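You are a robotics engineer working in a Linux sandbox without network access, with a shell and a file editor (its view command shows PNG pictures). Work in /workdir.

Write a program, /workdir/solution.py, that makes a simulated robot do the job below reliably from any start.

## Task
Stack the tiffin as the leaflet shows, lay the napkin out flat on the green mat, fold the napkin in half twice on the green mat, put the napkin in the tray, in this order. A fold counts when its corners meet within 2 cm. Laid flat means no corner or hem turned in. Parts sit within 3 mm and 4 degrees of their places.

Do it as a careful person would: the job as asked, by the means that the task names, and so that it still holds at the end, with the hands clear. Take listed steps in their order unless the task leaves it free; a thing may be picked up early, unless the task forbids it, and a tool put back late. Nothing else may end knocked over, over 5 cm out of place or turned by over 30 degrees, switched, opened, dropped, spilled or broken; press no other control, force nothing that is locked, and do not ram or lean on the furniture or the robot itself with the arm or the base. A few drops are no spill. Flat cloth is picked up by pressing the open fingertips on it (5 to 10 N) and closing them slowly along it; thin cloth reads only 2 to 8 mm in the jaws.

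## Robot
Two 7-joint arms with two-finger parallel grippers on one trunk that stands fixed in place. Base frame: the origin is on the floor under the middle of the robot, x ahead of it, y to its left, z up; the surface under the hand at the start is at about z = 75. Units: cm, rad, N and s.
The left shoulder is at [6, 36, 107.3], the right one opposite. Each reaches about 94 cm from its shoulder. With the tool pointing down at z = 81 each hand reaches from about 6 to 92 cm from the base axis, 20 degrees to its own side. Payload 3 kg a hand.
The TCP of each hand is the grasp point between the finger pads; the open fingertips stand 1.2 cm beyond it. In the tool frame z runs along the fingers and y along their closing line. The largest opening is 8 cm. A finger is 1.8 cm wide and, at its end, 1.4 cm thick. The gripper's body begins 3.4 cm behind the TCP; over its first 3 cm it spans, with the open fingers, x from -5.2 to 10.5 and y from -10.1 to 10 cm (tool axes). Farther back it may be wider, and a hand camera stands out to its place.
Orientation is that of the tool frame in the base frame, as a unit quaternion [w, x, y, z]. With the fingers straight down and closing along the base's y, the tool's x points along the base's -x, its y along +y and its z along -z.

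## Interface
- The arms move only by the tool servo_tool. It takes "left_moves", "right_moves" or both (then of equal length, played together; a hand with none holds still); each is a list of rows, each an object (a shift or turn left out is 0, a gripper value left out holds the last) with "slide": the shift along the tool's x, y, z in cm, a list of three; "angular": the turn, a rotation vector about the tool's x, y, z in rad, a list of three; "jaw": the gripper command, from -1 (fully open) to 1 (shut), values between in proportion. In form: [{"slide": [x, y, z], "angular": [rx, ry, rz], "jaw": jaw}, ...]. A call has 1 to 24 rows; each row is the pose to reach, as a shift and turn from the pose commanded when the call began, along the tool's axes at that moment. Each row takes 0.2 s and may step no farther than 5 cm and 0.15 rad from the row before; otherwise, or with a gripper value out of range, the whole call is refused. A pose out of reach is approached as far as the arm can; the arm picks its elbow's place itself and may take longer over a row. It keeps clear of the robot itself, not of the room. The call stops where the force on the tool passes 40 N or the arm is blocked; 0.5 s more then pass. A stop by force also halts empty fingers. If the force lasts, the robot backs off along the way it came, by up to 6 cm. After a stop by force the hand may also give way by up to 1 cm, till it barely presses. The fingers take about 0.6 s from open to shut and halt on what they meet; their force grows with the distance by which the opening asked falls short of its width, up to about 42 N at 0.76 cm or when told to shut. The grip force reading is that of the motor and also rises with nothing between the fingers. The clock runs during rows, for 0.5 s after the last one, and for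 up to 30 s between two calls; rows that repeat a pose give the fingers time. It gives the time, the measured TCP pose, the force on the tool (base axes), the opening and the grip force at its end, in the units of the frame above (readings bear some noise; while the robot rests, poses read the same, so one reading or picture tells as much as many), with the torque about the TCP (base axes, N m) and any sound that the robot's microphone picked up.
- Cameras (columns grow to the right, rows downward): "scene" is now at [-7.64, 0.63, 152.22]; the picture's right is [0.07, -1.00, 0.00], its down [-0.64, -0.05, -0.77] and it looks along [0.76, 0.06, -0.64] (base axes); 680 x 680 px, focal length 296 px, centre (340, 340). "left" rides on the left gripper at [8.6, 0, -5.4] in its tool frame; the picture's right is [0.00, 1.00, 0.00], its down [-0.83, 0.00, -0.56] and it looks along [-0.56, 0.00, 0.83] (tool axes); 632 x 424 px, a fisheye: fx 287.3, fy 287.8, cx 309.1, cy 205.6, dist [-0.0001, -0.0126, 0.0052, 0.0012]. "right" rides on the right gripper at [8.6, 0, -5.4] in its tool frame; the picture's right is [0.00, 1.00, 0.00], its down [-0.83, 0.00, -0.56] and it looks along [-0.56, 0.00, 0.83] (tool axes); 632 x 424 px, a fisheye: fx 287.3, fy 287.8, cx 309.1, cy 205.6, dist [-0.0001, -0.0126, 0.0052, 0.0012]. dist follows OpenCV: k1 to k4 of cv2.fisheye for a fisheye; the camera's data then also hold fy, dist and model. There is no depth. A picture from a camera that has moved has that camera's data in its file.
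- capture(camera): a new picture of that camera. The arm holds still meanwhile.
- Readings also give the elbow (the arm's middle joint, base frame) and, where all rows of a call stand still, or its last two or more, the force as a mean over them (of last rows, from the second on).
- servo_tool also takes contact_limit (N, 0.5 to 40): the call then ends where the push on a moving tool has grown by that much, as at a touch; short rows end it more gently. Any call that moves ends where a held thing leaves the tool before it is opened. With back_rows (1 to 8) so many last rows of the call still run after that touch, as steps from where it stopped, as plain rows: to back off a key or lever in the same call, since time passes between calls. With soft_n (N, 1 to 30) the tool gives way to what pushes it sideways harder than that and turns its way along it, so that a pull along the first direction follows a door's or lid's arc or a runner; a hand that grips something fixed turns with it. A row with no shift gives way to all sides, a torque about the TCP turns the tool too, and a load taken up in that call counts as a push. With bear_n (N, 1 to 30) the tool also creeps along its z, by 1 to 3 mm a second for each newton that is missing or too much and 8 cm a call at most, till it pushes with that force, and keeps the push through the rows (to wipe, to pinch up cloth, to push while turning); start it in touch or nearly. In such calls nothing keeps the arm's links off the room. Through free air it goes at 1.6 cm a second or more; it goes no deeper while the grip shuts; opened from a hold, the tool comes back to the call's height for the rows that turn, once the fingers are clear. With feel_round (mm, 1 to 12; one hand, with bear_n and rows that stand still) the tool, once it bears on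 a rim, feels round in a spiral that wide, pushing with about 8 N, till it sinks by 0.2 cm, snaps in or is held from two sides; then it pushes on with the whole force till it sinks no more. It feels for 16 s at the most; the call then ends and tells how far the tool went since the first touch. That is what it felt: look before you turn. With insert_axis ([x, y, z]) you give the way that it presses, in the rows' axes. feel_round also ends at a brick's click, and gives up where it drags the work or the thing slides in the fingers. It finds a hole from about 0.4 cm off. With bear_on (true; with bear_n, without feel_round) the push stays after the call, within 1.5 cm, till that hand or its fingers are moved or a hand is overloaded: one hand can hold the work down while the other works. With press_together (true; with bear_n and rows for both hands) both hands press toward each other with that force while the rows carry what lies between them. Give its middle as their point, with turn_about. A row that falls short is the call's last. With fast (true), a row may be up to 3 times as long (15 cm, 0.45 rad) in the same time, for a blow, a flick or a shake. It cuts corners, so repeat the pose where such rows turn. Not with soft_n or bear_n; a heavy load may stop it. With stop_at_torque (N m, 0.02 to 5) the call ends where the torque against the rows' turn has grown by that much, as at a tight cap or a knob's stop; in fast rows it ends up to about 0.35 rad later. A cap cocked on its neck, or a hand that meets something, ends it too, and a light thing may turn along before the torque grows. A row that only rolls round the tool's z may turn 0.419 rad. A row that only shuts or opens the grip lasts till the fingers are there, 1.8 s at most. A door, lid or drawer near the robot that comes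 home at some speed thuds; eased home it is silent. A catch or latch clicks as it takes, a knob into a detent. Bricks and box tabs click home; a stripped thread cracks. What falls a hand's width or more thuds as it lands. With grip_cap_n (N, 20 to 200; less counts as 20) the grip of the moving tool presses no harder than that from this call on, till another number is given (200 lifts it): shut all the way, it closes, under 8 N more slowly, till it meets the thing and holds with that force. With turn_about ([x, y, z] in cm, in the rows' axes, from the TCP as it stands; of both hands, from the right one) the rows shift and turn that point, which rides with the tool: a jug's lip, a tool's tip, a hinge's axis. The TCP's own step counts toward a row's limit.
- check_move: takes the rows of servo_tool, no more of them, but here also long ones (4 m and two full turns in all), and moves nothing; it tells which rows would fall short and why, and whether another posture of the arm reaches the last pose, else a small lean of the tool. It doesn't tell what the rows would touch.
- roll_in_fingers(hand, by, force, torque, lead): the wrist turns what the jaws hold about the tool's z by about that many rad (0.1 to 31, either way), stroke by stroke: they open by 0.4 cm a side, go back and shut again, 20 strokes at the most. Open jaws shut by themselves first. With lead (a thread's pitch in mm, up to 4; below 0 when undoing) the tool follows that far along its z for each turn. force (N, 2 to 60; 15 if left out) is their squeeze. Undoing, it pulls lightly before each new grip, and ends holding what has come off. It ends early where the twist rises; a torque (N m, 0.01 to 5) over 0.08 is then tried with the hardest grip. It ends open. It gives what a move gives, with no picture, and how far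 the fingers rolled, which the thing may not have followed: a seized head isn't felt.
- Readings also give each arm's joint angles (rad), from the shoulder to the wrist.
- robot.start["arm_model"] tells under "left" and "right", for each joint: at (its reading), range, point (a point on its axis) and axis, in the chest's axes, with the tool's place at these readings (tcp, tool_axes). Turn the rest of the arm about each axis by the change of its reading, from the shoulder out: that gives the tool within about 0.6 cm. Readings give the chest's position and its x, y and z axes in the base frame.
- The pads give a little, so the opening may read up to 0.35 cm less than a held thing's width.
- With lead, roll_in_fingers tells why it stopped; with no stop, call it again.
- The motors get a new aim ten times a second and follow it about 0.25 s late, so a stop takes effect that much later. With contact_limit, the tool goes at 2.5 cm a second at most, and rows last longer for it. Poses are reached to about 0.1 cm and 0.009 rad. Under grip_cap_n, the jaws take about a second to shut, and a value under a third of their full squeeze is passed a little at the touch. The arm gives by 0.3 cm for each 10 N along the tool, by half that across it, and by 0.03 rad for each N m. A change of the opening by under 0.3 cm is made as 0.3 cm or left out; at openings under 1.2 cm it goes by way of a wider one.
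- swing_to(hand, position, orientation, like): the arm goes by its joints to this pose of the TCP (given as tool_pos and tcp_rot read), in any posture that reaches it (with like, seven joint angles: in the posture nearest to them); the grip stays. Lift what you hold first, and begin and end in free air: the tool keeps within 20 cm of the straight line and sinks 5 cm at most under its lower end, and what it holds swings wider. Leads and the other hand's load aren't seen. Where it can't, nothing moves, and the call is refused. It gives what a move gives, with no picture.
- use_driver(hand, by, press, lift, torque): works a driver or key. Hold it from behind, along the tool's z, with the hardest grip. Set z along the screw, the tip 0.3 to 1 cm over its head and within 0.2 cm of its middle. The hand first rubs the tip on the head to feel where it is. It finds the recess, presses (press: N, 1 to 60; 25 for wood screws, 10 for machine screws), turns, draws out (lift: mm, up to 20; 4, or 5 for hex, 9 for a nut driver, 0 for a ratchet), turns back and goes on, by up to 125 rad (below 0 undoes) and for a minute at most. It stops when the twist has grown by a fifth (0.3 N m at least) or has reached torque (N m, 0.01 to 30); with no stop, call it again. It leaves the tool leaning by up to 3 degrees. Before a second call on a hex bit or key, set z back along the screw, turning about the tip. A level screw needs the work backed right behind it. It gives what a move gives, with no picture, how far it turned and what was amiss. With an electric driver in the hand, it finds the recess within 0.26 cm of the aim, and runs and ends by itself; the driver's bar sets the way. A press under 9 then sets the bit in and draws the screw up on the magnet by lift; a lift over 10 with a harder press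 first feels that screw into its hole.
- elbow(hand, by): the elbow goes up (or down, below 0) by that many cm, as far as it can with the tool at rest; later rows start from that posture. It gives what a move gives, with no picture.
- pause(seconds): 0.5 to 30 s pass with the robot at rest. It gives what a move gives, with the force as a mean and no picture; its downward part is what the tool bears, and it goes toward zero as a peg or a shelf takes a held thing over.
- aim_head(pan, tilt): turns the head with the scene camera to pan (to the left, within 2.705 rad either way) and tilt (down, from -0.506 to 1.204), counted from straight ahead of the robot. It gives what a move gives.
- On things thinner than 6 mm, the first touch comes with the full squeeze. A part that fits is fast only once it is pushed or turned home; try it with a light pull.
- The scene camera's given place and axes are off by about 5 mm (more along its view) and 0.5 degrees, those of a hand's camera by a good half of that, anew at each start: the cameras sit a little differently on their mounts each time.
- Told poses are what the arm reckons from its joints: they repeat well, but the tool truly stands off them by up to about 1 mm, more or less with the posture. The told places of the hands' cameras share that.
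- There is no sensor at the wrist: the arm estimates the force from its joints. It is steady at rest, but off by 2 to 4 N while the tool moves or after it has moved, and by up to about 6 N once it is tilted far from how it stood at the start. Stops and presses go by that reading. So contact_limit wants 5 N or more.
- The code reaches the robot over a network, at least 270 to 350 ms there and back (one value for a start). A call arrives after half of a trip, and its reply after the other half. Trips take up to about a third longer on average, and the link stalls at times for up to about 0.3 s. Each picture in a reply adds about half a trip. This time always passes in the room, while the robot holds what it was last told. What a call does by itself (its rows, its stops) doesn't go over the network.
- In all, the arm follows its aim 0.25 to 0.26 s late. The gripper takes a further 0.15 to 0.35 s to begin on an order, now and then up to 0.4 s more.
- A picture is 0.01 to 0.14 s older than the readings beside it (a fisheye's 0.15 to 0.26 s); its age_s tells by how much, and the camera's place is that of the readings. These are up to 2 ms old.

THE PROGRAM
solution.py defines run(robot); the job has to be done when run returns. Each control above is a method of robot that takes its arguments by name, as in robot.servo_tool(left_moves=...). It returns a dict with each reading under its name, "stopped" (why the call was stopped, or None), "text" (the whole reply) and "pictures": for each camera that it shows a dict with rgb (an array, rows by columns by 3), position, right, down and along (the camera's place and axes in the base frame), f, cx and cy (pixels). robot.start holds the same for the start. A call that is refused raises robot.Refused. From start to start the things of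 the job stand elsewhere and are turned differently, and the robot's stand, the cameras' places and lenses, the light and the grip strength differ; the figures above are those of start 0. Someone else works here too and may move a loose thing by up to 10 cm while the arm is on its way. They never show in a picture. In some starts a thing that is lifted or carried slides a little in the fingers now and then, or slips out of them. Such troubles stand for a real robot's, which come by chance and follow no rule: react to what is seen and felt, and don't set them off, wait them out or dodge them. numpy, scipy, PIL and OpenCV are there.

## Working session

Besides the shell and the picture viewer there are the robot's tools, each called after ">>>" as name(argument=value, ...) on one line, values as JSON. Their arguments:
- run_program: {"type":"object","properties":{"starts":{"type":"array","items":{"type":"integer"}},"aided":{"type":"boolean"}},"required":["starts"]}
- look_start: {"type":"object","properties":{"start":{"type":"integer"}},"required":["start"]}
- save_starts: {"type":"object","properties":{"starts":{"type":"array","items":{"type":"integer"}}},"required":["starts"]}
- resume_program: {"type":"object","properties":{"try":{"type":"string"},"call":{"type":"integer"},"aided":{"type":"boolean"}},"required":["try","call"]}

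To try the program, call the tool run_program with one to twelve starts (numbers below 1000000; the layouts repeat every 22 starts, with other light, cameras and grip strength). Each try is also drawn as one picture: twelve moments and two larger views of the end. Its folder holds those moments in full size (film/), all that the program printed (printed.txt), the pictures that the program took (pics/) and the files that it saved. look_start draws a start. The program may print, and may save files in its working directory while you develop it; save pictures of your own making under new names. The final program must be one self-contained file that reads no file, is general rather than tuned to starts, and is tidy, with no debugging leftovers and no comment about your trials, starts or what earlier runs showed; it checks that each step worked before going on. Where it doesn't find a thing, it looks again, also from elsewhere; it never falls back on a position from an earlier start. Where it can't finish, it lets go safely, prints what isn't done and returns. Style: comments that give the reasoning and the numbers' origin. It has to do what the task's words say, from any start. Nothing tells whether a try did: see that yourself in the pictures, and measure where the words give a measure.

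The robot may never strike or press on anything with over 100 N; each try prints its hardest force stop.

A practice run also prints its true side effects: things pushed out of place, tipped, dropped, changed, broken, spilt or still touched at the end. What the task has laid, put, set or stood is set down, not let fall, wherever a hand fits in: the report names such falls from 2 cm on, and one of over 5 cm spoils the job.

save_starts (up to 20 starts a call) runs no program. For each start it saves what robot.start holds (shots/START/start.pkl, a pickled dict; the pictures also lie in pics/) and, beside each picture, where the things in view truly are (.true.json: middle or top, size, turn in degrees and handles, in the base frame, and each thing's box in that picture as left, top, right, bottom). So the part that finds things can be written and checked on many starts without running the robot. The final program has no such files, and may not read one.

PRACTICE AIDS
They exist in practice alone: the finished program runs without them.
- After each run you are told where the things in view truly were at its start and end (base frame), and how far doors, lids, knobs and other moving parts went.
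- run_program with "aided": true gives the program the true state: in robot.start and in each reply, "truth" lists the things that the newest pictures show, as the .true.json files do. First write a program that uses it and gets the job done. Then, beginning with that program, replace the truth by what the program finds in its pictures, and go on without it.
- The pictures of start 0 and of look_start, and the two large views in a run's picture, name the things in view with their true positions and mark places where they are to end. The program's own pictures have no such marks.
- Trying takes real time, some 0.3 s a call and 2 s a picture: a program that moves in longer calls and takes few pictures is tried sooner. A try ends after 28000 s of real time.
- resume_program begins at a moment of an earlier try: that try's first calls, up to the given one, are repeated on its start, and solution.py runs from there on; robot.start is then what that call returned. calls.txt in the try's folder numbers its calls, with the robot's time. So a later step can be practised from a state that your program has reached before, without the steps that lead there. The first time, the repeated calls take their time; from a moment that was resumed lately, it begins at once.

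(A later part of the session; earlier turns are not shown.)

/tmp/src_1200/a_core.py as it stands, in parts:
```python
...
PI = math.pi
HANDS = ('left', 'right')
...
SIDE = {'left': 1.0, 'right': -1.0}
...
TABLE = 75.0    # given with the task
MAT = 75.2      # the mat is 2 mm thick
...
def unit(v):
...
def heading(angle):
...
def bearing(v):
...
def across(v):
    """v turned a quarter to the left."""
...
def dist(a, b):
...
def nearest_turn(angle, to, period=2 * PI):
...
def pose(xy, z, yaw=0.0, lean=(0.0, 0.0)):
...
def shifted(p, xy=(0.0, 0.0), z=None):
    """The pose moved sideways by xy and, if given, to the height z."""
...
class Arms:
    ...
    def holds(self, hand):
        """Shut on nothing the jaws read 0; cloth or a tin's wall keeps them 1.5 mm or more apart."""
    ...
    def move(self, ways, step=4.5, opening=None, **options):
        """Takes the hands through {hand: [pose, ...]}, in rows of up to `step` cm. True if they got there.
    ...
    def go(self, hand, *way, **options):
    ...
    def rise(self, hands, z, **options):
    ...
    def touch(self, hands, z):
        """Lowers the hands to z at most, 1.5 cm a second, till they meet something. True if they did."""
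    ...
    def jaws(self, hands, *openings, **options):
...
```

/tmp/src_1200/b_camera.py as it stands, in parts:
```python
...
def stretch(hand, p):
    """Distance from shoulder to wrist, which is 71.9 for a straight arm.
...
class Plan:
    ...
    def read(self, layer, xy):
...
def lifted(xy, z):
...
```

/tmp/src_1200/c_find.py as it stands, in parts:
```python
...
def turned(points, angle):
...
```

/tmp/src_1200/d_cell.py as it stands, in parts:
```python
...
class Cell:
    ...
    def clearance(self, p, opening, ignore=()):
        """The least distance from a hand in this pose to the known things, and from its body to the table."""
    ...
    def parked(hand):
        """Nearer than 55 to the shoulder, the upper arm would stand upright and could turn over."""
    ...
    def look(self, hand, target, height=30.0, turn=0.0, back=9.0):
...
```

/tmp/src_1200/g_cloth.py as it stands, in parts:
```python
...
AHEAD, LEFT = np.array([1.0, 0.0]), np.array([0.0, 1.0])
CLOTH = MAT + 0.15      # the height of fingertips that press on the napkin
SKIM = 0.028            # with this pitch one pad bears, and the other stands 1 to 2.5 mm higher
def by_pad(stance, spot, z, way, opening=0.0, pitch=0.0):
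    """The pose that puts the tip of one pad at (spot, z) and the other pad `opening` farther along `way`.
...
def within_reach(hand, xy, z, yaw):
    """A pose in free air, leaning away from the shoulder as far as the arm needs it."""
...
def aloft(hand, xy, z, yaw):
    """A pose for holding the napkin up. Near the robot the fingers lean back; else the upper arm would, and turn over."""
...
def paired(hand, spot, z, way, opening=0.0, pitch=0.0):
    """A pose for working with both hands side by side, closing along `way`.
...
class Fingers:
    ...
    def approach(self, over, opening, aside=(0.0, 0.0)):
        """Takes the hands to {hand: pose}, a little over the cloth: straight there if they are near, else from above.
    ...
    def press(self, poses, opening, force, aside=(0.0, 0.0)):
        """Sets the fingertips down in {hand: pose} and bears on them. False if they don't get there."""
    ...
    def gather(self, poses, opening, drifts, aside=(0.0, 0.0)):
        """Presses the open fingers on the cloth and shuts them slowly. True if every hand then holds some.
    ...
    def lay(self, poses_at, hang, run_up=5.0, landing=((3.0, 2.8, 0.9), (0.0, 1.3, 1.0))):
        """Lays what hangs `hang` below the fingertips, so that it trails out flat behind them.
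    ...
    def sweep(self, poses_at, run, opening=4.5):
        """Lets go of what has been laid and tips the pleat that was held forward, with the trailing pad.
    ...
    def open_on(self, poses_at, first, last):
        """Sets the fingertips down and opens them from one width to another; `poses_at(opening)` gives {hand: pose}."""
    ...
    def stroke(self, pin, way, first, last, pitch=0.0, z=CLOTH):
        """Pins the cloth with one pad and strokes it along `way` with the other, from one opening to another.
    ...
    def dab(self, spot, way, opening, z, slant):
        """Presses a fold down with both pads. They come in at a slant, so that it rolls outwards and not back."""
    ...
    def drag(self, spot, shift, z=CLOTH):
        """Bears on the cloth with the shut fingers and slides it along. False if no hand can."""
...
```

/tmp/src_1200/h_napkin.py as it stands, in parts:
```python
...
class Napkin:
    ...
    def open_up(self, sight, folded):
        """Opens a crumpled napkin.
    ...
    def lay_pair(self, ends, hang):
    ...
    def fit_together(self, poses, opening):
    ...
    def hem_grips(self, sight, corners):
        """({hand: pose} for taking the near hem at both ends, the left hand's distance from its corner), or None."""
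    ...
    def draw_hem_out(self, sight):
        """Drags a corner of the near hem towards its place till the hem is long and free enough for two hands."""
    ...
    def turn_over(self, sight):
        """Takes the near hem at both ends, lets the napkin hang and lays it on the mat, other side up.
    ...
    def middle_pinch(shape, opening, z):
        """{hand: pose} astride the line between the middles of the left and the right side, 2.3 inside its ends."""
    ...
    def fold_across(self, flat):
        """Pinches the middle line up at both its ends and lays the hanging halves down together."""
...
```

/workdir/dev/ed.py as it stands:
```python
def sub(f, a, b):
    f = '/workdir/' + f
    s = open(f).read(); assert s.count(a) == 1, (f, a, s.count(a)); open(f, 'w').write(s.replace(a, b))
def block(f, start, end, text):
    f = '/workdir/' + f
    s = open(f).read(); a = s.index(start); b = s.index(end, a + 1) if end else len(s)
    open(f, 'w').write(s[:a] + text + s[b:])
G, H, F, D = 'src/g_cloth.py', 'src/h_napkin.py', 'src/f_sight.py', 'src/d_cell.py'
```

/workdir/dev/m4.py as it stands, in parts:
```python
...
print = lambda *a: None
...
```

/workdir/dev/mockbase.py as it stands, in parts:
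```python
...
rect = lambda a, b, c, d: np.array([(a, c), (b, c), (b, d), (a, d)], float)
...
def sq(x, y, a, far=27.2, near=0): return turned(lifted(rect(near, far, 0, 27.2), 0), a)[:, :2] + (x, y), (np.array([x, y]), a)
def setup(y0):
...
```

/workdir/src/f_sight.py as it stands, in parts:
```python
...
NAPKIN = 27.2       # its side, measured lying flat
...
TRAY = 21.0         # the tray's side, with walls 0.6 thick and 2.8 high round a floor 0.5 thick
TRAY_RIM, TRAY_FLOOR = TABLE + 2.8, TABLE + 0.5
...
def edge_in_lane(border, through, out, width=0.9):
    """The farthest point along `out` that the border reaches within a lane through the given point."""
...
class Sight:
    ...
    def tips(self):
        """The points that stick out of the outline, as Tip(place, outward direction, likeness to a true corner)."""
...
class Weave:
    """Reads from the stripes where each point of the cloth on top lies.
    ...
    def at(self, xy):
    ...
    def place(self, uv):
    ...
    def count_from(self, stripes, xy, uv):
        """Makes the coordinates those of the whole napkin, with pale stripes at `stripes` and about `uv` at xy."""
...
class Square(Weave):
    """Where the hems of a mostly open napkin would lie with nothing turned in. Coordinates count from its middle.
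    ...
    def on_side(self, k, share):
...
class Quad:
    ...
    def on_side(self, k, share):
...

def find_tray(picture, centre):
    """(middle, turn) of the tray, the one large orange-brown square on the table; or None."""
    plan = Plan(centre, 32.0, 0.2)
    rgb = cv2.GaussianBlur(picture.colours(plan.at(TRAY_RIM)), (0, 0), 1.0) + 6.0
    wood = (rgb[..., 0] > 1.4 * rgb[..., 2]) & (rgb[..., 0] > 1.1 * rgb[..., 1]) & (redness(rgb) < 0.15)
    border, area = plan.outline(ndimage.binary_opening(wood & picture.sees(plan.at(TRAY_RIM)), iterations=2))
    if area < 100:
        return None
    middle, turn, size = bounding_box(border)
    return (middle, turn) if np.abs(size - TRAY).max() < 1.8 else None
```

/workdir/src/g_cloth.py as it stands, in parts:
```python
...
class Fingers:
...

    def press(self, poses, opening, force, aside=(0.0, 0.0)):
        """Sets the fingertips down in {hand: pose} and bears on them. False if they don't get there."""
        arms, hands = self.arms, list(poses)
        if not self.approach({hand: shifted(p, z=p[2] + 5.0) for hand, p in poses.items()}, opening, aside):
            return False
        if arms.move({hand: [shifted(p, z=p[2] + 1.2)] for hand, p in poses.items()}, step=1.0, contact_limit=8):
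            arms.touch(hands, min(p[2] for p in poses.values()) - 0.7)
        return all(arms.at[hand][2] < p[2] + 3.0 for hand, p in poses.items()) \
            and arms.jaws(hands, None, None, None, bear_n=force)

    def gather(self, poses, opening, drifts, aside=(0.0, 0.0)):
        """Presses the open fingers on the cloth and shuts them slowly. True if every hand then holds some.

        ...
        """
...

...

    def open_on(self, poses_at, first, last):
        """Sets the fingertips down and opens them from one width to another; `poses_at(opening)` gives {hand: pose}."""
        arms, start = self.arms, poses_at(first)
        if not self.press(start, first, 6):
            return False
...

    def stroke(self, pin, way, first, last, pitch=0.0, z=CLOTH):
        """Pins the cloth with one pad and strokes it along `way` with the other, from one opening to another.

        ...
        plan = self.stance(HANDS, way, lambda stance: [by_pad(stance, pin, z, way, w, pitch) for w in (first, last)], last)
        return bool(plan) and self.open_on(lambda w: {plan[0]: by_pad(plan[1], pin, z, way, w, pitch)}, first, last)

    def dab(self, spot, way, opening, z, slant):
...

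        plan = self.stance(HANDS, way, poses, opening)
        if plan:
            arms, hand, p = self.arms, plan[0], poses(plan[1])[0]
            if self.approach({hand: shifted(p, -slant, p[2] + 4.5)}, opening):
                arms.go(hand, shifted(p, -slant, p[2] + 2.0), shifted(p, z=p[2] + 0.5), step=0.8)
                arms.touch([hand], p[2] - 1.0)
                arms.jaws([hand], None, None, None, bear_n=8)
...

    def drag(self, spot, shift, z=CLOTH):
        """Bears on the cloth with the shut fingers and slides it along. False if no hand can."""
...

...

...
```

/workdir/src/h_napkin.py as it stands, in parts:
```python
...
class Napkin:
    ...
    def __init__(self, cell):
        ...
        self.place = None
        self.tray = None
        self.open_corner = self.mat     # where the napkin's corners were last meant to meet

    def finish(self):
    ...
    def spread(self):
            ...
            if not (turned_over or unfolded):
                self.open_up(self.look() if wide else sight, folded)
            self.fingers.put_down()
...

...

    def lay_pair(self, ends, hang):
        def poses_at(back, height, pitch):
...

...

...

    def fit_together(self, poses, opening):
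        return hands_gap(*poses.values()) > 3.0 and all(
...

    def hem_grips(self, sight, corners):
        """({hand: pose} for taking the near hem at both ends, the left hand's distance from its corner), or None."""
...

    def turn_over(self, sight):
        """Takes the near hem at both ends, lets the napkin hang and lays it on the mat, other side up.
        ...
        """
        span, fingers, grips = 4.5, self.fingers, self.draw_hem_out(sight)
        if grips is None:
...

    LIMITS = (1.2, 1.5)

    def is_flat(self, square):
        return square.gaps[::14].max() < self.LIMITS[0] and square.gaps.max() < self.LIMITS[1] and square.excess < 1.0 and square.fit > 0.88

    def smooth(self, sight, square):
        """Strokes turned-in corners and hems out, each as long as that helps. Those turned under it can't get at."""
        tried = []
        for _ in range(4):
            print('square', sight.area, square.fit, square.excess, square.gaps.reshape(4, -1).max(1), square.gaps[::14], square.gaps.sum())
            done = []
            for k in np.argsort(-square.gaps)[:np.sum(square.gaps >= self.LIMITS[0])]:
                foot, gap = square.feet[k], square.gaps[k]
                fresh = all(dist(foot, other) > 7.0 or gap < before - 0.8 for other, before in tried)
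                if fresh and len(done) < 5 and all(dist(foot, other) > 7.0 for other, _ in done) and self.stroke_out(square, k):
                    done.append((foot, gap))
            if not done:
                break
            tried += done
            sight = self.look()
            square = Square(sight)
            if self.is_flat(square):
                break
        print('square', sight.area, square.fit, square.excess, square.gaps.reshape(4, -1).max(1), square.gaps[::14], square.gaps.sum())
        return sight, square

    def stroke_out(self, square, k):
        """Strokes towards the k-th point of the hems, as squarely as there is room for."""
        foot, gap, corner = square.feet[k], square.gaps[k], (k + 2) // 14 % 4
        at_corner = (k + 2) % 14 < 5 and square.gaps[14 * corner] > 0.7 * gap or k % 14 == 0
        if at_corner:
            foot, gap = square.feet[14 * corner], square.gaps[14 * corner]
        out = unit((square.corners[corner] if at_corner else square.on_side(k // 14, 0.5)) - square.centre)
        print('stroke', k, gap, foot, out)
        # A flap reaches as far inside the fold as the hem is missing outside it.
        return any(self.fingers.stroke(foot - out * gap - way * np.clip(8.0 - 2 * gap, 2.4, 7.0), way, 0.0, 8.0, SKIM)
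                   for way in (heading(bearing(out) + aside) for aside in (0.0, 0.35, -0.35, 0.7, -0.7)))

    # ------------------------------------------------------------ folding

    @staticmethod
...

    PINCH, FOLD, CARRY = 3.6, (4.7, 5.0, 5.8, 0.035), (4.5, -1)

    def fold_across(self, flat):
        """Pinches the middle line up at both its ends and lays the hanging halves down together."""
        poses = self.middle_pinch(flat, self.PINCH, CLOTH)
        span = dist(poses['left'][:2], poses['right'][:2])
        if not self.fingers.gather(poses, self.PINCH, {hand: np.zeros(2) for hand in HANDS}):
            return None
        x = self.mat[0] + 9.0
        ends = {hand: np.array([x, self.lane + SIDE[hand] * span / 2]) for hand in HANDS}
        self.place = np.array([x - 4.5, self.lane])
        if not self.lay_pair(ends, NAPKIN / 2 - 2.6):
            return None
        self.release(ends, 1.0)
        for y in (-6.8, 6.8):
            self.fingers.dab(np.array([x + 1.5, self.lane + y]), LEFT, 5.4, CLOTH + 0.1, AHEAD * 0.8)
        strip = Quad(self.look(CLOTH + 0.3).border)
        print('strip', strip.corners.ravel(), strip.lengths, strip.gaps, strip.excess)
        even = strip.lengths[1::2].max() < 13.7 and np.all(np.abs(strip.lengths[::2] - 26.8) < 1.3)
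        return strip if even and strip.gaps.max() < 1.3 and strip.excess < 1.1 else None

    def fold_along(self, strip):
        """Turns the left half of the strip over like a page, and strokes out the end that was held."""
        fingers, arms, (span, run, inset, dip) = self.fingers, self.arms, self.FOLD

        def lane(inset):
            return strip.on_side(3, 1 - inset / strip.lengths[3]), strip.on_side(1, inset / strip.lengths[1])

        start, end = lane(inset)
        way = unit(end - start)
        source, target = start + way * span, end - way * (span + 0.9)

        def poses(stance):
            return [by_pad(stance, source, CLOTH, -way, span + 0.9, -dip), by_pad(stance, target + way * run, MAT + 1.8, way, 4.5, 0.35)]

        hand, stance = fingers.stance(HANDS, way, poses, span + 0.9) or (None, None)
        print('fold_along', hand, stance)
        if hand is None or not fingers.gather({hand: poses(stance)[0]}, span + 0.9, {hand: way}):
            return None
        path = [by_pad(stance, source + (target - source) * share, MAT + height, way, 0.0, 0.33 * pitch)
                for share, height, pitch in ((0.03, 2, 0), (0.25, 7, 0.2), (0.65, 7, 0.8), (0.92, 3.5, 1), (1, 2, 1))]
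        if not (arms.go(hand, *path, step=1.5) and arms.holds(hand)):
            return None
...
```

View /workdir/v/a.png

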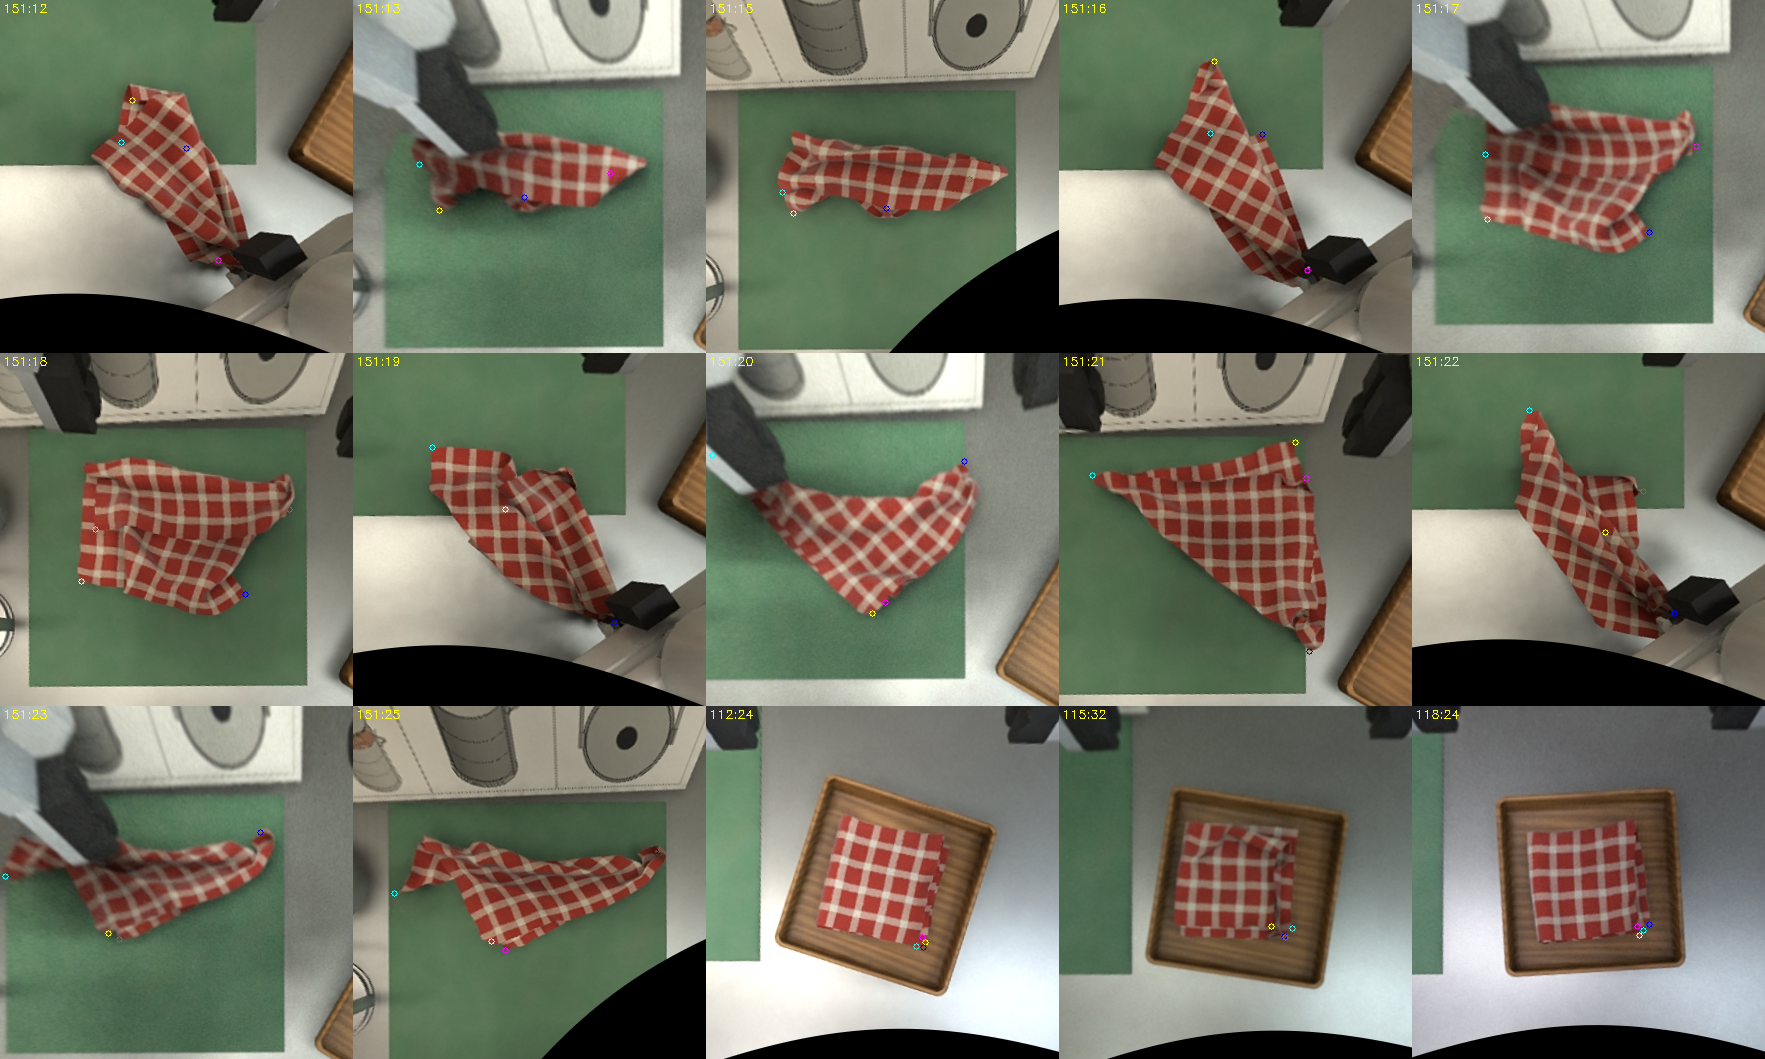

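```bash
cd /workdir; python3 - <<'E'
import sys; sys.path.insert(0,'dev')
from ed import *
block(G,'    def press(self','    def gather(self','''    def press(self, poses, opening, force, aside=(0.0, 0.0), slant=np.zeros(2)):
        """Sets the fingertips down in {hand: pose} and bears on them. False if they don't get there.

        Over the last 1.5 of their way down they move sideways by `slant`, which rolls a fold that way.
        """
        arms, hands, low = self.arms, list(poses), 0.5 if slant.any() else 1.2
        if not self.approach({hand: shifted(p, -slant, p[2] + 5.0) for hand, p in poses.items()}, opening, aside):
            return False
        if arms.move({hand: [shifted(p, -slant, p[2] + 2.0), shifted(p, z=p[2] + low)] for hand, p in poses.items()},
                     step=1.0, contact_limit=8):
            arms.touch(hands, min(p[2] for p in poses.values()) - 0.8)
        return all(arms.at[hand][2] < p[2] + 3.0 for hand, p in poses.items()) \\
            and arms.jaws(hands, None, None, None, bear_n=force)

''')
sub(G,'def open_on(self, poses_at, first, last):','def open_on(self, poses_at, first, last, slant=np.zeros(2)):')
sub(G,'if not self.press(start, first, 6):','if not self.press(start, first, 6, slant=slant):')
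sub(G,'def stroke(self, pin, way, first, last, pitch=0.0, z=CLOTH):','def stroke(self, pin, way, first, last, pitch=0.0, z=CLOTH, slant=0.0):')
sub(G,'by_pad(plan[1], pin, z, way, w, pitch)}, first, last)','by_pad(plan[1], pin, z, way, w, pitch)}, first, last, way * slant)')
block(G,'''        plan = self.stance(HANDS, way, poses, opening)
        if plan:
            arms, hand, p''','    def drag(self','''        plan = self.stance(HANDS, way, poses, opening)
        if plan:
            self.press({plan[0]: poses(plan[1])[0]}, opening, 8, slant=slant)
            self.arms.rise([plan[0]], z + 5.8, step=1.5)

''')
block(H,'    def lay_pair(self','    def fit_together','''    def lay_pair(self, ends, hang, way=AHEAD):
        def pose_at(hand, back, height, pitch):
            p = paired(hand, ends[hand] - way * back, MAT + height, way, 0.0, 0.33 * pitch)
            return aloft(hand, p[:2], p[2], p[3]) if height > 18 or height > 8 and stretch(hand, p) > 70 else p

        return ends if self.fingers.lay(lambda *point: {hand: pose_at(hand, *point) for hand in ends}, hang) else {}

    def release(self, ends, run, way=AHEAD):
        if ends:
            self.fingers.sweep(lambda ahead, height, opening: {
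                hand: paired(hand, end + way * ahead, MAT + height, way, opening, 0.35) for hand, end in ends.items()}, run, 3.5)

''')
block(H,'    def hem_grips(self','    def turn_over(self','''    def hem_grips(self, sight):
        """({hand: pose} for taking the near hem at both ends, the left hand's distance from its corner), or None."""
        left, right = (sight.border[np.argmax(sight.border @ (-1, SIDE[hand]))] for hand in HANDS)
        line = unit(left - right)
        out = across(line)
        for inset in (2.2, 3.4, 4.6):       # the left hand may need more room beside the tiffin
            poses = {hand: paired(hand, edge_in_lane(sight.border, spot, out) - out * 4.5, CLOTH, out, 5.4)
                     for hand, spot in zip(HANDS, (left - line * inset, right + line * 2.2))}
            if self.fit_together(poses, 5.4):
                return poses, inset
        return None

''')
sub(H,'self.draw_hem_out(sight)','self.hem_grips(sight)')
sub(H,'self.open_up(self.look() if wide else sight, folded)','self.open_up(sight, folded)')
block(H,'    LIMITS = ','    # ------------------------------------------------------------ folding','''    LIMITS = (1.2, 1.5)
    EASE = -1.2

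    def is_flat(self, square):
        return square.gaps[::14].max() < self.LIMITS[0] and square.gaps.max() < self.LIMITS[1] and square.excess < 1.0 and square.fit > 0.88

    def smooth(self, sight, square):
        """Strokes turned-in corners and hems out, each as long as that helps. Those turned under it can't get at."""
        tried = []
        for _ in range(4):
            print('square', sight.area, square.fit, square.excess, square.gaps.reshape(4, -1).max(1), square.gaps[::14], square.gaps.sum())
            done = []
            for k in np.argsort(-square.gaps)[:np.sum(square.gaps >= 0.9)]:
                foot, gap = square.feet[k], square.gaps[k]
                fresh = all(dist(foot, other) > 7.0 or gap < before - 0.8 for other, before in tried)
                if fresh and len(done) < 5 and all(dist(foot, other) > 7.0 for other, _ in done) and self.stroke_out(square, k):
                    done.append((foot, gap))
            if not done:
                break
            tried += done
            sight = self.look()
            square = Square(sight)
            if self.is_flat(square):
                break
        print('square', sight.area, square.fit, square.excess, square.gaps.reshape(4, -1).max(1), square.gaps[::14], square.gaps.sum())
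        return sight, square

    def stroke_out(self, square, k):
        """Strokes towards the k-th point of the hems, as squarely as there is room for."""
        foot, gap, corner = square.feet[k], square.gaps[k], (k + 2) // 14 % 4
        at_corner = (k + 2) % 14 < 5 and square.gaps[14 * corner] > 0.7 * gap or k % 14 == 0
        if at_corner:
            foot, gap = square.feet[14 * corner], square.gaps[14 * corner]
        if at_corner and corner > 1 and gap < 2.4:
            # What is left at a corner that was held is mostly a ridge: it is rolled back, pressed and drawn out.
            way = unit(square.corners[corner] - square.corners[3 - corner])
            edge = edge_in_lane(square.border, square.on_side(2, abs(corner - 2 - 1.3 / NAPKIN)), way, 0.6)
            print('ease', k, gap, foot, edge)
            return self.fingers.stroke(edge - way * 6.7, way, 4.0, 5.2 + gap, slant=self.EASE)
        out = unit((square.corners[corner] if at_corner else square.on_side(k // 14, 0.5)) - square.centre)
        print('stroke', k, gap, foot, out)
        # A flap reaches as far inside the fold as the hem is missing outside it.
        return any(self.fingers.stroke(foot - out * gap - way * np.clip(8.0 - 2 * gap, 2.4, 7.0), way, 0.0, 8.0, SKIM)
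                   for way in (heading(bearing(out) + aside) for aside in (0.0, 0.35, -0.35, 0.7, -0.7)))

''')
block(H,'    PINCH, FOLD, CARRY',None,'''    def fold_across(self, flat):
        """Pinches the middle line up at both its ends and lays the hanging halves down together.

        It lays them towards the robot: so the far corners, which have been held and are bent, come on top.
        """
        poses = self.middle_pinch(flat, 3.6, CLOTH)
        span = dist(poses['left'][:2], poses['right'][:2])
        if not self.fingers.gather(poses, 3.6, {hand: np.zeros(2) for hand in HANDS}):
            return None
        x = self.mat[0] - 4.0
        ends = {hand: np.array([x, self.lane + SIDE[hand] * span / 2]) for hand in HANDS}
        self.place, self.stripes = np.array([x + 5.0, self.lane]), flat.stripes
        if not self.lay_pair(ends, NAPKIN / 2 - 2.6, -AHEAD):
            return None
        self.release(ends, 1.0, -AHEAD)
        for y in (-6.8, 6.8):
            self.fingers.dab(np.array([x - 1.5, self.lane + y]), LEFT, 5.4, CLOTH + 0.1, AHEAD * -0.8)
        for last in (False, False, True):
            strip = Strip(self.look(CLOTH + 0.3), self.stripes)
            print('strip', strip.corners.ravel(), strip.lengths, strip.gaps, strip.excess, 'S', strip.fit, strip.shift, strip.tips.ravel())
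            # Round the second fold the inner layer has 1.4 less to go, so it should begin half of that to the right.
            miss = -0.7 - strip.shift
            if last or abs(miss) < 0.5:
                break
            print('drag', miss)
            self.fingers.drag(strip.tips[int(miss > 0)] - (2.2, 2.5 * np.sign(miss)), LEFT * miss, CLOTH + 0.2)
        even = strip.lengths[1::2].max() < 14.0 and np.all(np.abs(strip.lengths[::2] - 26.8) < 1.4)
        return strip if even and strip.fit > 0.9 and strip.gaps.max() < 1.3 and strip.excess < 1.1 else None

    def fold_along(self, strip):
        """Turns the left half of the strip over like a page, and strokes out the end that was held."""
        fingers, arms, span, run = self.fingers, self.arms, 4.7, 5.0

        def lane(inset):
            return strip.on_side(3, inset / strip.lengths[3]), strip.on_side(1, 1 - inset / strip.lengths[1])

        start, end = lane(5.8)
        way = unit(end - start)
        source, target = start + way * span, end - way * (span + 0.9)

        def poses(stance):
            return [by_pad(stance, source, CLOTH, -way, span + 0.9, -0.035), by_pad(stance, target + way * run, MAT + 1.8, way, 4.5, 0.35)]

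        hand, stance = fingers.stance(HANDS, way, poses, span + 0.9) or (None, None)
        print('fold_along', hand, stance)
        if hand is None or not fingers.gather({hand: poses(stance)[0]}, span + 0.9, {hand: way}):
            return None
        path = [by_pad(stance, source + (target - source) * share, MAT + height, way, 0.0, 0.33 * pitch)
                for share, height, pitch in ((0.03, 2, 0), (0.25, 7, 0.2), (0.65, 7, 0.8), (0.92, 3.5, 1), (1, 2, 1))]
        if not (arms.go(hand, *path, step=1.5) and arms.holds(hand)):
            return None
        fingers.sweep(lambda ahead, height, opening: {
            hand: by_pad(stance, target + way * ahead, MAT + 0.4 + height, way, opening, 0.35)}, run)
        self.place, self.open_corner = end - way * 7.0, strip.corners[2]
        for inset in (2.3, 10.0):
            fingers.stroke(lane(inset)[1] - way * 8.3, way, 0.0, 8.0, SKIM, CLOTH + 0.4)
        fingers.dab(end - way * 11.7, across(way), 7.0, CLOTH + 0.4, way * 0.3)
        below = [strip.tips[0], strip.tips[0] - (0.3, strip.shift)]
        for last in (False, True):
            quarter = Quarter(self.look(CLOTH + 0.8), self.stripes, 0.0)
            spread = spatial.distance.pdist([*below, quarter.tip, quarter.open_corner]).max()
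            print('quarter', quarter.corners.ravel(), quarter.lengths, quarter.gaps, quarter.excess, 'S', quarter.fit, spread,
                  (np.array([*below, quarter.tip]) - quarter.open_corner).ravel())
            miss = np.mean([*below, quarter.open_corner], 0) - quarter.tip
            if last or np.linalg.norm(miss) < 0.6:
                break
            print('drag', miss)
            fingers.drag(quarter.tip - (2.2, -2.5), miss, CLOTH + 0.5)
        return quarter if quarter.is_even() and spread < 1.8 else None

    # ------------------------------------------------------------ into the tray

    def carrying_grip(self, quarter, span):
        """(hand, stance, where the inner pad goes, outward direction) for scooping up one of the open sides, or None."""
        for hand, inset, side in itertools.product(('right', 'left'), (4.5, 6.0), (1, 2)):
            out, share = quarter.out[side], inset / quarter.lengths[side]
            pin = quarter.on_side(side, share if side == 2 else 1 - share) - out * span
            plan = self.fingers.stance([hand], out, lambda stance: [by_pad(stance, pin, CLOTH + 0.3, out, span + 0.9, -0.075)], span + 0.9)
            if plan:
                return *plan, pin, out
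        return None

    def put_in_tray(self, quarter):
        """Carries the folded napkin by an open side, so that its layers can't part, and lays it in the tray."""
        fingers, arms, span = self.fingers, self.arms, 4.5
        self.find_tray()
        grip = self.carrying_grip(quarter, span)
        print('carry', grip)
        if grip is None:
            return False
        hand, stance, pin, out = grip
        if not fingers.gather({hand: by_pad(stance, pin, CLOTH + 0.3, out, span + 0.9, -0.075)}, span + 0.9, {hand: -out}):
            return False
        middle, turn = self.tray[0], nearest_turn(self.tray[1] - bearing(out), 0.0, PI / 2)
        way, upright = heading(bearing(out) + turn), pose((0, 0), 0, stance[3] + turn)
        hang = ((pin - quarter.border) @ out).max()
        end = middle + way * ((pin - quarter.centre) @ out) + across(way) * 0.6 * ((pin - quarter.centre) @ across(out))
        path = [by_pad(upright, end - way * back, TRAY_FLOOR + 0.4 + height, way, 0.0, 0.25 * pitch) for back, height, pitch in (
            (hang + 1.2, hang + 5.0, 0.0), (hang + 1.2, hang + 1.0, 0.0), (0.5 * hang + 1.5, 0.8 * hang, 0.4),
            (0.15 * hang + 1.0, 0.45 * hang, 0.8), (0.0, 1.3, 1.0))]
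        here = arms.at[hand]
        if not (arms.go(hand, within_reach(hand, here[:2] - out * 2.0, here[2] + 6.0, here[3]),
                        within_reach(hand, here[:2] - out * 6.0, path[0][2], here[3]), step=1.5)
                and arms.go(hand, path[0], path[0], path[0], step=2.5) and arms.holds(hand)):
            return False
        self.place, self.open_corner = middle, middle + heading(turn - PI / 4) * 9.0
        if not (arms.go(hand, *path[1:], step=1.2) and arms.holds(hand)):
            return False
        arms.jaws([hand], 1.5, 3.0, 3.0, 3.0)
        arms.rise([hand], TABLE + 8, step=1.5)
        fingers.dab(end + way * 1.0, across(way), 5.0, TRAY_FLOOR + 0.6, np.zeros(2))
        self.find_tray()
        laid = Quarter(self.look(TRAY_FLOOR + 1.0), self.stripes, turn)
        print('laid', laid.corners.ravel(), laid.lengths, laid.gaps, laid.excess, 'S', laid.fit, laid.tip - laid.open_corner, self.tray)
        inside = turned(lifted(laid.border - self.tray[0], 0.0), -self.tray[1])[:, :2]
        return laid.is_even() and dist(laid.tip, laid.open_corner) < 1.8 and np.abs(inside).max() < TRAY / 2 - 0.6
''')
sub(H,"        self.tray = None\n","        self.tray = None\n        self.stripes = None             # where the stripes run, counted from the napkin's middle\n")
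sub(F,'def find_tray(picture, centre):','''class Strip(Quad):
    """The napkin folded once, with its far half on top."""

    def __init__(self, sight, stripes):
        super().__init__(sight.border)
        top = Weave(sight).count_from(stripes, self.centre, np.array([NAPKIN / 4, 0.0]))
        self.fit, self.tips = top.fit, top.place(Square.RING[2:])       # the top's right and left corner
        # How far the top lies to the left of the bottom shows in how far that sticks out on either side.
        u, v = top.at(self.border).T
        near_hem = np.abs(u - NAPKIN / 2 + 2.0) < 1.5
        self.shift = -sum(np.median(v[near_hem & (v * side > 0)]) for side in (1, -1))


class Quarter(Quad):
    """The napkin folded twice. Unturned, its open corner is the far right one, and its near left quarter is on top."""

    def __init__(self, sight, stripes, turn):
        super().__init__(sight.border)
        folded, *_, self.open_corner = sorted(self.corners, key=lambda corner: corner @ heading(turn - PI / 4))
        # The folds are round, so the outline's corner there is about 0.9 from the napkin's middle lines.
        top = Weave(sight, -np.array([heading(turn), across(heading(turn))])).count_from(stripes, folded, np.array([-0.8, 1.0]))
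        self.fit, self.tip = top.fit, top.place(Square.RING[0])

    def is_even(self):
        return 11.8 < self.lengths.min() and self.lengths.max() < 14.3 and self.gaps.max() < 1.2 and self.excess < 0.9 and self.fit > 0.85


def find_tray(picture, centre):''')
E
cat dev/mockbase.py dev/m4.py dev/dbg.py
```

```text
"""dry run of the napkin code: ideal arms, painted pictures"""
exec(open('/workdir/dev/off.py').read())
SHAKE = True; START = 0
class Mock:
    def __init__(s, y0):
        s.y0 = y0; s.P = {h: np.array([58., 30 * SIDE[h], 105]) for h in HANDS}; s.R = {h: np.diag([-1., 1, -1]) for h in HANDS}; s.w = {h: 8. for h in HANDS}
        s.t = 0; s.start = s.reply(); s.poly = np.array([(83,-24),(87.7,-24),(89,-30),(91.6,-40.3),(82,-44.5),(75,-34),(83,-29)]) + (0, y0 - 2.5); s.cell = None; s.square = (np.zeros(2), 0.3); s.worst = {}
    def reply(s, stopped=None):
        r = {'stopped': stopped, 'text': '', 'time_s': s.t}
        for h in HANDS:
            q = Rotation.from_matrix(s.R[h]).as_quat(); r[h + '_tool_pos'] = s.P[h].copy(); r[h + '_tcp_rot'] = [q[3], *q[:3]]; r[h + '_gripper_width'] = s.w[h]; r[h + '_wrist_force'] = 0; r[h + '_joint angles'] = [0, 0, 0, 2, 0, 1, 0]
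        return r
    def servo_tool(s, contact_limit=None, bear_n=None, fast=False, **m):
        stop = None; paths = {}
        for h in HANDS:
            rows = m.get(h + '_moves')
            if not rows: continue
            assert 1 <= len(rows) <= 24
            P0, R0 = s.P[h], s.R[h]; s.t += 0.2 * len(rows) / len(m) + 0.8 / len(m)
            for r in rows:
                P = P0 + R0 @ r['slide']; R = R0 @ Rotation.from_rotvec(r['angular']).as_matrix()
                assert dist(P, s.P[h]) <= (15 if fast else 5) and np.linalg.norm(Rotation.from_matrix(s.R[h].T @ R).as_rotvec()) <= 0.15, (h, P, s.P[h])
                s.P[h], s.R[h] = P, R
                if 'jaw' in r: s.w[h] = max(4 * (1 - r['jaw']), 0.2)
                q = Rotation.from_matrix(R).as_quat(); p = pose_from(P, [q[3], *q[:3]], s.cell.arms.at[h][3])
                if s.cell.obstacles:
                    for k, v, bad in (('stretch', stretch(h, p), lambda v: v > 71), ('clear', -s.cell.clearance(p, s.w[h]), lambda v: v > -0.3), ('wrist', SIDE[h] * (p[3] - azimuth(h, p)), lambda v: v > 2.1)):
                        key = (s.stage, h, k)
                        if bad(v) and v > s.worst.get(key, (-99,))[0]: s.worst[key] = (round(v, 2), p.round(2))
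                if contact_limit and P[2] < 76.5: stop = 'touch'; break
                if contact_limit and P[2] > 90 and dist(s.P['left'], s.P['right']) > 23: stop = 'touch'; break
                paths.setdefault(h, []).append((p, s.w[h]))
        n = max([len(v) for v in paths.values()] + [0])
        for i in range(n):
            pp = {h: paths[h][min(i, len(paths[h]) - 1)] if h in paths else (pose_from(s.P[h], s.reply()[h + '_tcp_rot'], 0), 0) for h in HANDS}
            if dist(pp['left'][0][:3], pp['right'][0][:3]) < 40:
                mi, ha = hand_boxes(pp['left'][1]); pts = np.concatenate([a + b * box_points(*[(-1, 1)] * 3, (5, 5, 5)) for a, b in zip(mi, ha)]); pts = pp['left'][0][:3] + pts @ tool_axes(pp['left'][0]).T
                mi, ha = hand_boxes(pp['right'][1]); g = np.linalg.norm(np.maximum(np.abs(((pts - pp['right'][0][:3]) @ tool_axes(pp['right'][0]))[:, None] - mi) - ha, 0), axis=-1).min()
                key = (s.stage, 'hands')
                if g < 3.5 and -g > s.worst.get(key, (-99,))[0]: s.worst[key] = (round(-g, 2), pp['left'][0].round(2), pp['right'][0].round(2))
        return s.reply(stop)
    def capture(s, camera):
        c, n = math.cos(CAMERA_TILT), math.sin(CAMERA_TILT); C = s.R[camera] @ np.array([[0, 1, 0], [-c, 0, -n], [-n, 0, c]]).T
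        d = dict(position=s.P[camera] + s.R[camera] @ CAMERA, right=C[:, 0], down=C[:, 1], along=C[:, 2], f=287.3, fy=287.8, cx=309.1, cy=205.6, dist=np.zeros(4), rgb=np.full((424, 632, 3), 150, np.uint8))
        p = Picture(d, s.cell.arms.at[camera], 8, np.zeros(6))
        def paint(poly, z, col):
            pts = np.concatenate([np.linspace(a, b, 30) for a, b in zip(poly, np.roll(poly, -1, 0))]); cv2.fillPoly(d['rgb'], [(p.project(lifted(pts, z)) * 16).astype(np.int32)], col, shift=4)
        paint(turned(lifted(rect(-10.5, 10.5, -10.5, 10.5), 0), -0.3)[:, :2] + (57, s.y0 - 33), TRAY_RIM, (160, 120, 80)); keep = d['rgb'].copy(); paint(s.poly, 75.4, (170, 60, 55)); mask = (d['rgb'] != keep).any(-1)
        o, a = s.square
        for k in range(-3, 13):
            for r in (rect(1 + 2.92 * k, 1.9 + 2.92 * k, -9, 36), rect(-9, 36, 1 + 2.92 * k, 1.9 + 2.92 * k)): paint(turned(lifted(r, 0), a)[:, :2] + o, 75.4, (190, 150, 140))
        d['rgb'][~mask] = keep[~mask]
        return {'pictures': {camera: d}}
rect = lambda a, b, c, d: np.array([(a, c), (b, c), (b, d), (a, d)], float)

import builtins; _print = builtins.print
def sq(x, y, a, far=27.2, near=0): return turned(lifted(rect(near, far, 0, 27.2), 0), a)[:, :2] + (x, y), (np.array([x, y]), a)
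def setup(y0):
    m = Mock(y0); cell = m.cell = Cell(m); cell.mat = np.array([66.55, y0, 0, 32.4, 34.8]); m.stage = 'start'
    leaflet = box_points((0, 0), (-23, 23), (0, 27), count=(1, 24, 14)); leaflet[:, 0] = 16.6 + 0.6 * leaflet[:, 2]; cell.obstacles['leaflet'] = leaflet + (66.55, y0, 75)
    t = Tiffin(cell); t.axis = cell.mat[:2] + (-8.5, 24.5); t.bail = 0.0; t.count = 4; t.note_obstacles()
    n = Napkin(cell); n.place = cell.mat[:2].copy()
    return m, cell, n
exec(open('/workdir/dev/mockbase.py').read())
print = lambda *a: None
for y0 in (2.5, -7.5, 12.5, 22.5):
    m, cell, n = setup(y0)
    m.poly, m.square = sq(52.5, y0 - 14, -0.15, 24)
    n.find_tray()
    m.poly, m.square = sq(51.2, y0 - 15.1, 0); s = n.look(); Q = Square(s)
    m.stage = 'home'; _print('home', n.turn_over(s)); n.fingers.put_down()
    m.stage = 'skew'; m.poly, m.square = sq(56, y0 - 6, -0.5, 20); n.place = m.poly.mean(0); _print('skew', n.turn_over(n.look())); n.fingers.put_down()
    for v in ((4.5, -1), (4.5, 1), (0, 1)):
        n.CARRY = v; m.poly = rect(64.7, 78.0, n.lane - 13.6, n.lane - 0.6); n.place = m.poly.mean(0); q = Quad(n.look().border)
        m.stage = 'tray%s' % (v,); t = m.t; _print(n.put_in_tray(q), round(m.t - t))
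    for k, v in m.worst.items(): _print('   ', k, v)
    m.worst = {}; m.stage = 'open'
    cell.fly({'left': pose((75.5, y0 + 9.5), MAT + 3, 1.1, heading(1.1) * -0.12)}); cell.arms.jaws(['left'], 0); cell.park('right')
    m.poly = np.array([(74, y0 + 9), (56, y0 - 5), (72, y0 - 19)]); n.place = m.poly.mean(0); s = n.look_past('right')
    tips = sorted((tip for tip in s.tips() if tip.out[0] < -0.6), key=lambda tip: -tip.place @ heading(2.6))
    _print(len(tips), n.take_second('right', s, tips, True), cell.arms.at['right'].round(2))
    for k, v in m.worst.items(): _print('   ', k, v)


# ======== dev only
np.set_printoptions(suppress=True, linewidth=200)
def _r(x):
    if isinstance(x, (np.ndarray, np.floating, float)): return np.round(x, 2)
    if isinstance(x, dict): return {k: _r(v) for k, v in x.items()}
    if isinstance(x, (tuple, list)): return '(' + ' '.join(str(_r(v)) for v in x) + ')'
    return x
def run(robot):
    import traceback
    try:
        main(robot)
    except GiveUp as e:
        log('GIVEUP', e)
    except Exception:
        log('CRASH', traceback.format_exc()[-900:])
def log(*a):
    with open('log.txt', 'a') as f:
        f.write(' '.join(str(_r(x)) for x in a).replace('array', '') + '\n')

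_note = Arms.note
def note(self, r):
    extra = [l for l in r['text'].split('\n') if not l.startswith(('left_', 'right_', 'time_s', 'chest', 'head', 'taken', 'left joints', 'right joints', 'truth', 'stops so far'))]
    if extra and r.get('stopped') is not None and 'changed by as much' not in r['stopped'] or (extra and not r.get('stopped') and hasattr(self, 'reply')):
        log('   !!', r.get('time_s'), str(extra)[:300])
    return _note(self, r)
Arms.note = note

def truth(r, name, key='centre'):
    for t in r.get('truth', []):
        if t['name'] == name and key in t:
            return t

def nap(a, cam, tag=''):
    r = a.robot.capture(camera=cam)
    t = truth(r, 'napkin')
    if t:
        c = np.array(t['own_corners'])
        log('   NAP', tag, t['own_corners'], 'open', t['lies_open'], 'top', t['top_z'], 'sides', np.round(np.linalg.norm(c - np.roll(c, -1, 0), axis=1), 1))
        return c
    log('   NAP', tag, 'not seen')

def say(a, tag, hands=HANDS):
    r = a.reply
    for h in hands:
        log(tag, h, 't', r['time_s'], a.at[h], 'F', r[h + '_wrist_force'], 'w', r[h + '_gripper_width'], 'q7', r[h + '_joint angles'][6], (r['stopped'] or '')[:20])
```

```bash
cd /workdir; cat > dev/m5.py <<'E'
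exec(open('/workdir/dev/mockbase.py').read())
print = lambda *a: None
for y0 in (2.5, -7.5, 12.5, 22.5):
    m, cell, n = setup(y0)
    m.poly, m.square = sq(51.2, y0 - 15.1, 0, 25.8)
    n.find_tray()
    s = n.look(); Q = Square(s)
    m.stage = 'ease'; t = m.t; _print('ease', Q.gaps[::14].round(1), n.stroke_out(Q, 28), n.stroke_out(Q, 42), round(m.t - t))
    m.stage = 'across'; t = m.t; m.poly = rect(61, 74.5, n.lane - 13.6, n.lane + 13.6); m.square = (np.array([47.4, y0 - 15.1]), 0); st = n.fold_across(Q); _print('across', st and (st.shift, st.tips.round(1).ravel()), round(m.t - t))
    m.stage = 'along'; t = m.t; m.poly = rect(61, 74.5, n.lane - 13.6, n.lane - 0.5); q = n.fold_along(st); _print('along', q, round(m.t - t))
    q = Quarter(n.look(), n.stripes, 0.0)
    m.stage = 'tray'; t = m.t; _print(n.carrying_grip(q, 4.5), n.put_in_tray(q), round(m.t - t))
    for k, v in m.worst.items(): _print('   ', k, v)
E
python3 dev/m5.py
```

```text
ease [0.1 0.1 1.4 1.4] True True 33
across (np.float64(-0.019567943152793532), array([ 74.5, -12.5,  74.5,  14.5])) 100
along None 0
('right', array([0., 0., 0., 0., 0., 0.]), array([70.  , -7.99]), array([ 0., -1.])) False 51
ease [0.1 0.  1.4 1.4] True True 29
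across (np.float64(-0.07832351763144985), array([ 74.5, -22.5,  74.5,   4.5])) 103
along None 0
('right', array([0., 0., 0., 0., 0., 0.]), array([ 69.97, -17.97]), array([ 0., -1.])) False 52
ease [0.1 0.  1.4 1.4] True True 29
across (np.float64(0.00858657383324335), array([74.5, -2.5, 74.5, 24.5])) 105
along <__main__.Quarter object at 0x7fadbf10f410> 93
('right', array([ 0.,  0.,  0., -0.,  0., -0.]), array([70.09,  2.  ]), array([-0., -1.])) False 51
ease [0.  0.  1.4 1.4] True True 29
across (np.float64(-0.03955248408276901), array([74.5,  7.5, 74.5, 34.5])) 108
along <__main__.Quarter object at 0x7fada473cb50> 89
('right', array([0., 0., 0., 0., 0., 0.]), array([69.98, 12.01]), array([ 0., -1.])) False 56
```

```bash
cd /workdir; grep -n "def note_obstacles" -A14 src/e_tiffin.py; cat > dev/m6.py <<'E'
exec(open('/workdir/dev/mockbase.py').read())
print = lambda *a: None
for y0 in (2.5, -7.5, 12.5, 22.5):
    m, cell, n = setup(y0); m.poly, m.square = sq(51.2, y0 - 15.1, 0, 25.8); n.find_tray(); cell.arms.at['left']=cell.parked('left')
    for left in (11.2,12.2,13.2):
      o=[]
      for x in (67.5,68.7,70,71.2,72.5):
        start,end=np.array([x,y0+left]),np.array([x,y0+left-27]); way=-LEFT; span=4.7
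        source, target = start + way * span, end - way * (span + 0.9)
        def poses(stance):
            return [by_pad(stance, source, CLOTH, -way, span + 0.9, -0.035), by_pad(stance, target + way * 5, MAT + 1.8, way, 4.5, 0.35)]
        r=n.fingers.stance(HANDS, way, poses, span + 0.9)
        o.append('none' if r is None else '%s y%.1f l%.2f c%.1f s%.0f'%(r[0][0],r[1][3],r[1][4],min(cell.clearance(p,5.6) for p in poses(r[1])),max(stretch(r[0],p) for p in poses(r[1]))))
      _print(y0,left,' | '.join(o))
E
python3 dev/m6.py; grep -h "^fold_along" runs/07[12]_*/log.txt
```

```text
104:    def note_obstacles(self):
105-        posts = box_points((-0.8, 0.8), (-5.6, 5.6), (1, 14), (2, 2, 10))
106-        bail = box_points((1, 6.4), (-5.6, 5.6), (7, 11.5), (4, 7, 2))
107-        tins = [circle(4.8, FLOOR + NEST * k + 0.7)[0] for k in range(self.count + 1)]
108-        obstacles = self.cell.obstacles
109-        obstacles['tiffin'] = turned(np.concatenate([posts, bail] + tins), self.bail) + lifted(self.axis, TABLE)
110-        for name in PARTS:
111-            obstacles.pop(name, None)
112-        for name, xy in self.places.items():
113-            obstacles[name] = np.r_[circle(4.8, kind_of(name).height)[0], [[0, 0, 3.5]]] + lifted(xy, TABLE)
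114-
115-    def plan(self, name):
116-        """The hand's pose for taking the part and its yaw for setting it in, or None.
117-
118-        A tin goes in held on the side away from the bail, where the gripper's body passes between the posts.
2.5 11.2 none | none | l y0.0 l0.00 c0.3 s69 | l y0.0 l0.04 c1.1 s70 | l y0.0 l0.12 c1.4 s70
2.5 12.2 none | none | l y0.0 l0.00 c0.3 s69 | l y0.0 l0.00 c1.5 s70 | l y0.0 l0.08 c1.9 s70
2.5 13.2 none | none | l y0.0 l0.00 c0.3 s68 | l y0.0 l0.00 c1.5 s69 | l y0.0 l0.04 c2.4 s70
-7.5 11.2 none | none | r y0.0 l-0.15 c1.3 s69 | r y0.0 l0.00 c1.5 s68 | r y0.0 l0.00 c2.8 s69
-7.5 12.2 none | none | r y0.0 l-0.15 c1.3 s70 | r y0.0 l0.00 c1.5 s68 | r y0.0 l0.00 c2.8 s69
-7.5 13.2 none | none | r y0.0 l-0.15 c1.3 s70 | r y0.0 l0.00 c1.5 s69 | r y0.0 l0.00 c2.8 s70
12.5 11.2 none | l y0.0 l-0.30 c0.8 s69 | l y0.0 l-0.15 c1.3 s67 | l y0.0 l0.00 c1.5 s65 | l y0.0 l0.00 c2.8 s66
12.5 12.2 none | l y0.0 l-0.30 c0.8 s68 | l y0.0 l-0.15 c1.3 s66 | l y0.0 l0.00 c1.5 s65 | l y0.0 l0.00 c2.8 s66
12.5 13.2 none | l y0.0 l-0.30 c0.8 s68 | l y0.0 l-0.15 c1.3 s66 | l y0.0 l0.00 c1.5 s64 | l y0.0 l0.00 c2.8 s65
22.5 11.2 none | l y0.0 l-0.30 c0.8 s65 | l y0.0 l-0.15 c1.3 s63 | l y0.0 l0.00 c1.5 s61 | l y0.0 l0.00 c2.8 s62
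22.5 12.2 none | l y0.0 l-0.30 c0.8 s65 | l y0.0 l-0.15 c1.3 s63 | l y0.0 l0.00 c1.5 s61 | l y0.0 l0.00 c2.8 s62
22.5 13.2 none | l y0.0 l-0.30 c0.8 s64 | l y0.0 l-0.15 c1.3 s62 | l y0.0 l0.00 c1.5 s61 | l y0.0 l0.00 c2.8 s62
fold_along left [0. 0. 0. 0. 0. 0.]
fold_along left [0.   0.   0.   0.01 0.04 0.  ]
fold_along left [ 0.    0.    0.   -0.05  0.   -0.  ]
fold_along left [ 0.    0.    0.   -0.01  0.   -0.  ]
fold_along left [ 0.    0.    0.   -0.05  0.   -0.  ]
fold_along left [ 0.    0.    0.   -0.02  0.   -0.  ]
fold_along left [ 0.    0.    0.   -0.02  0.   -0.  ]
fold_along left [ 0.  0.  0. -0.  0. -0.]
fold_along left [ 0.    0.    0.    0.03 -0.15 -0.  ]
fold_along left [0. 0. 0. 0. 0. 0.]
fold_along left [ 0.    0.    0.   -0.02  0.   -0.  ]
fold_along left [ 0.    0.    0.   -0.03  0.   -0.  ]
fold_along right [0.   0.   0.   0.01 0.   0.  ]
```

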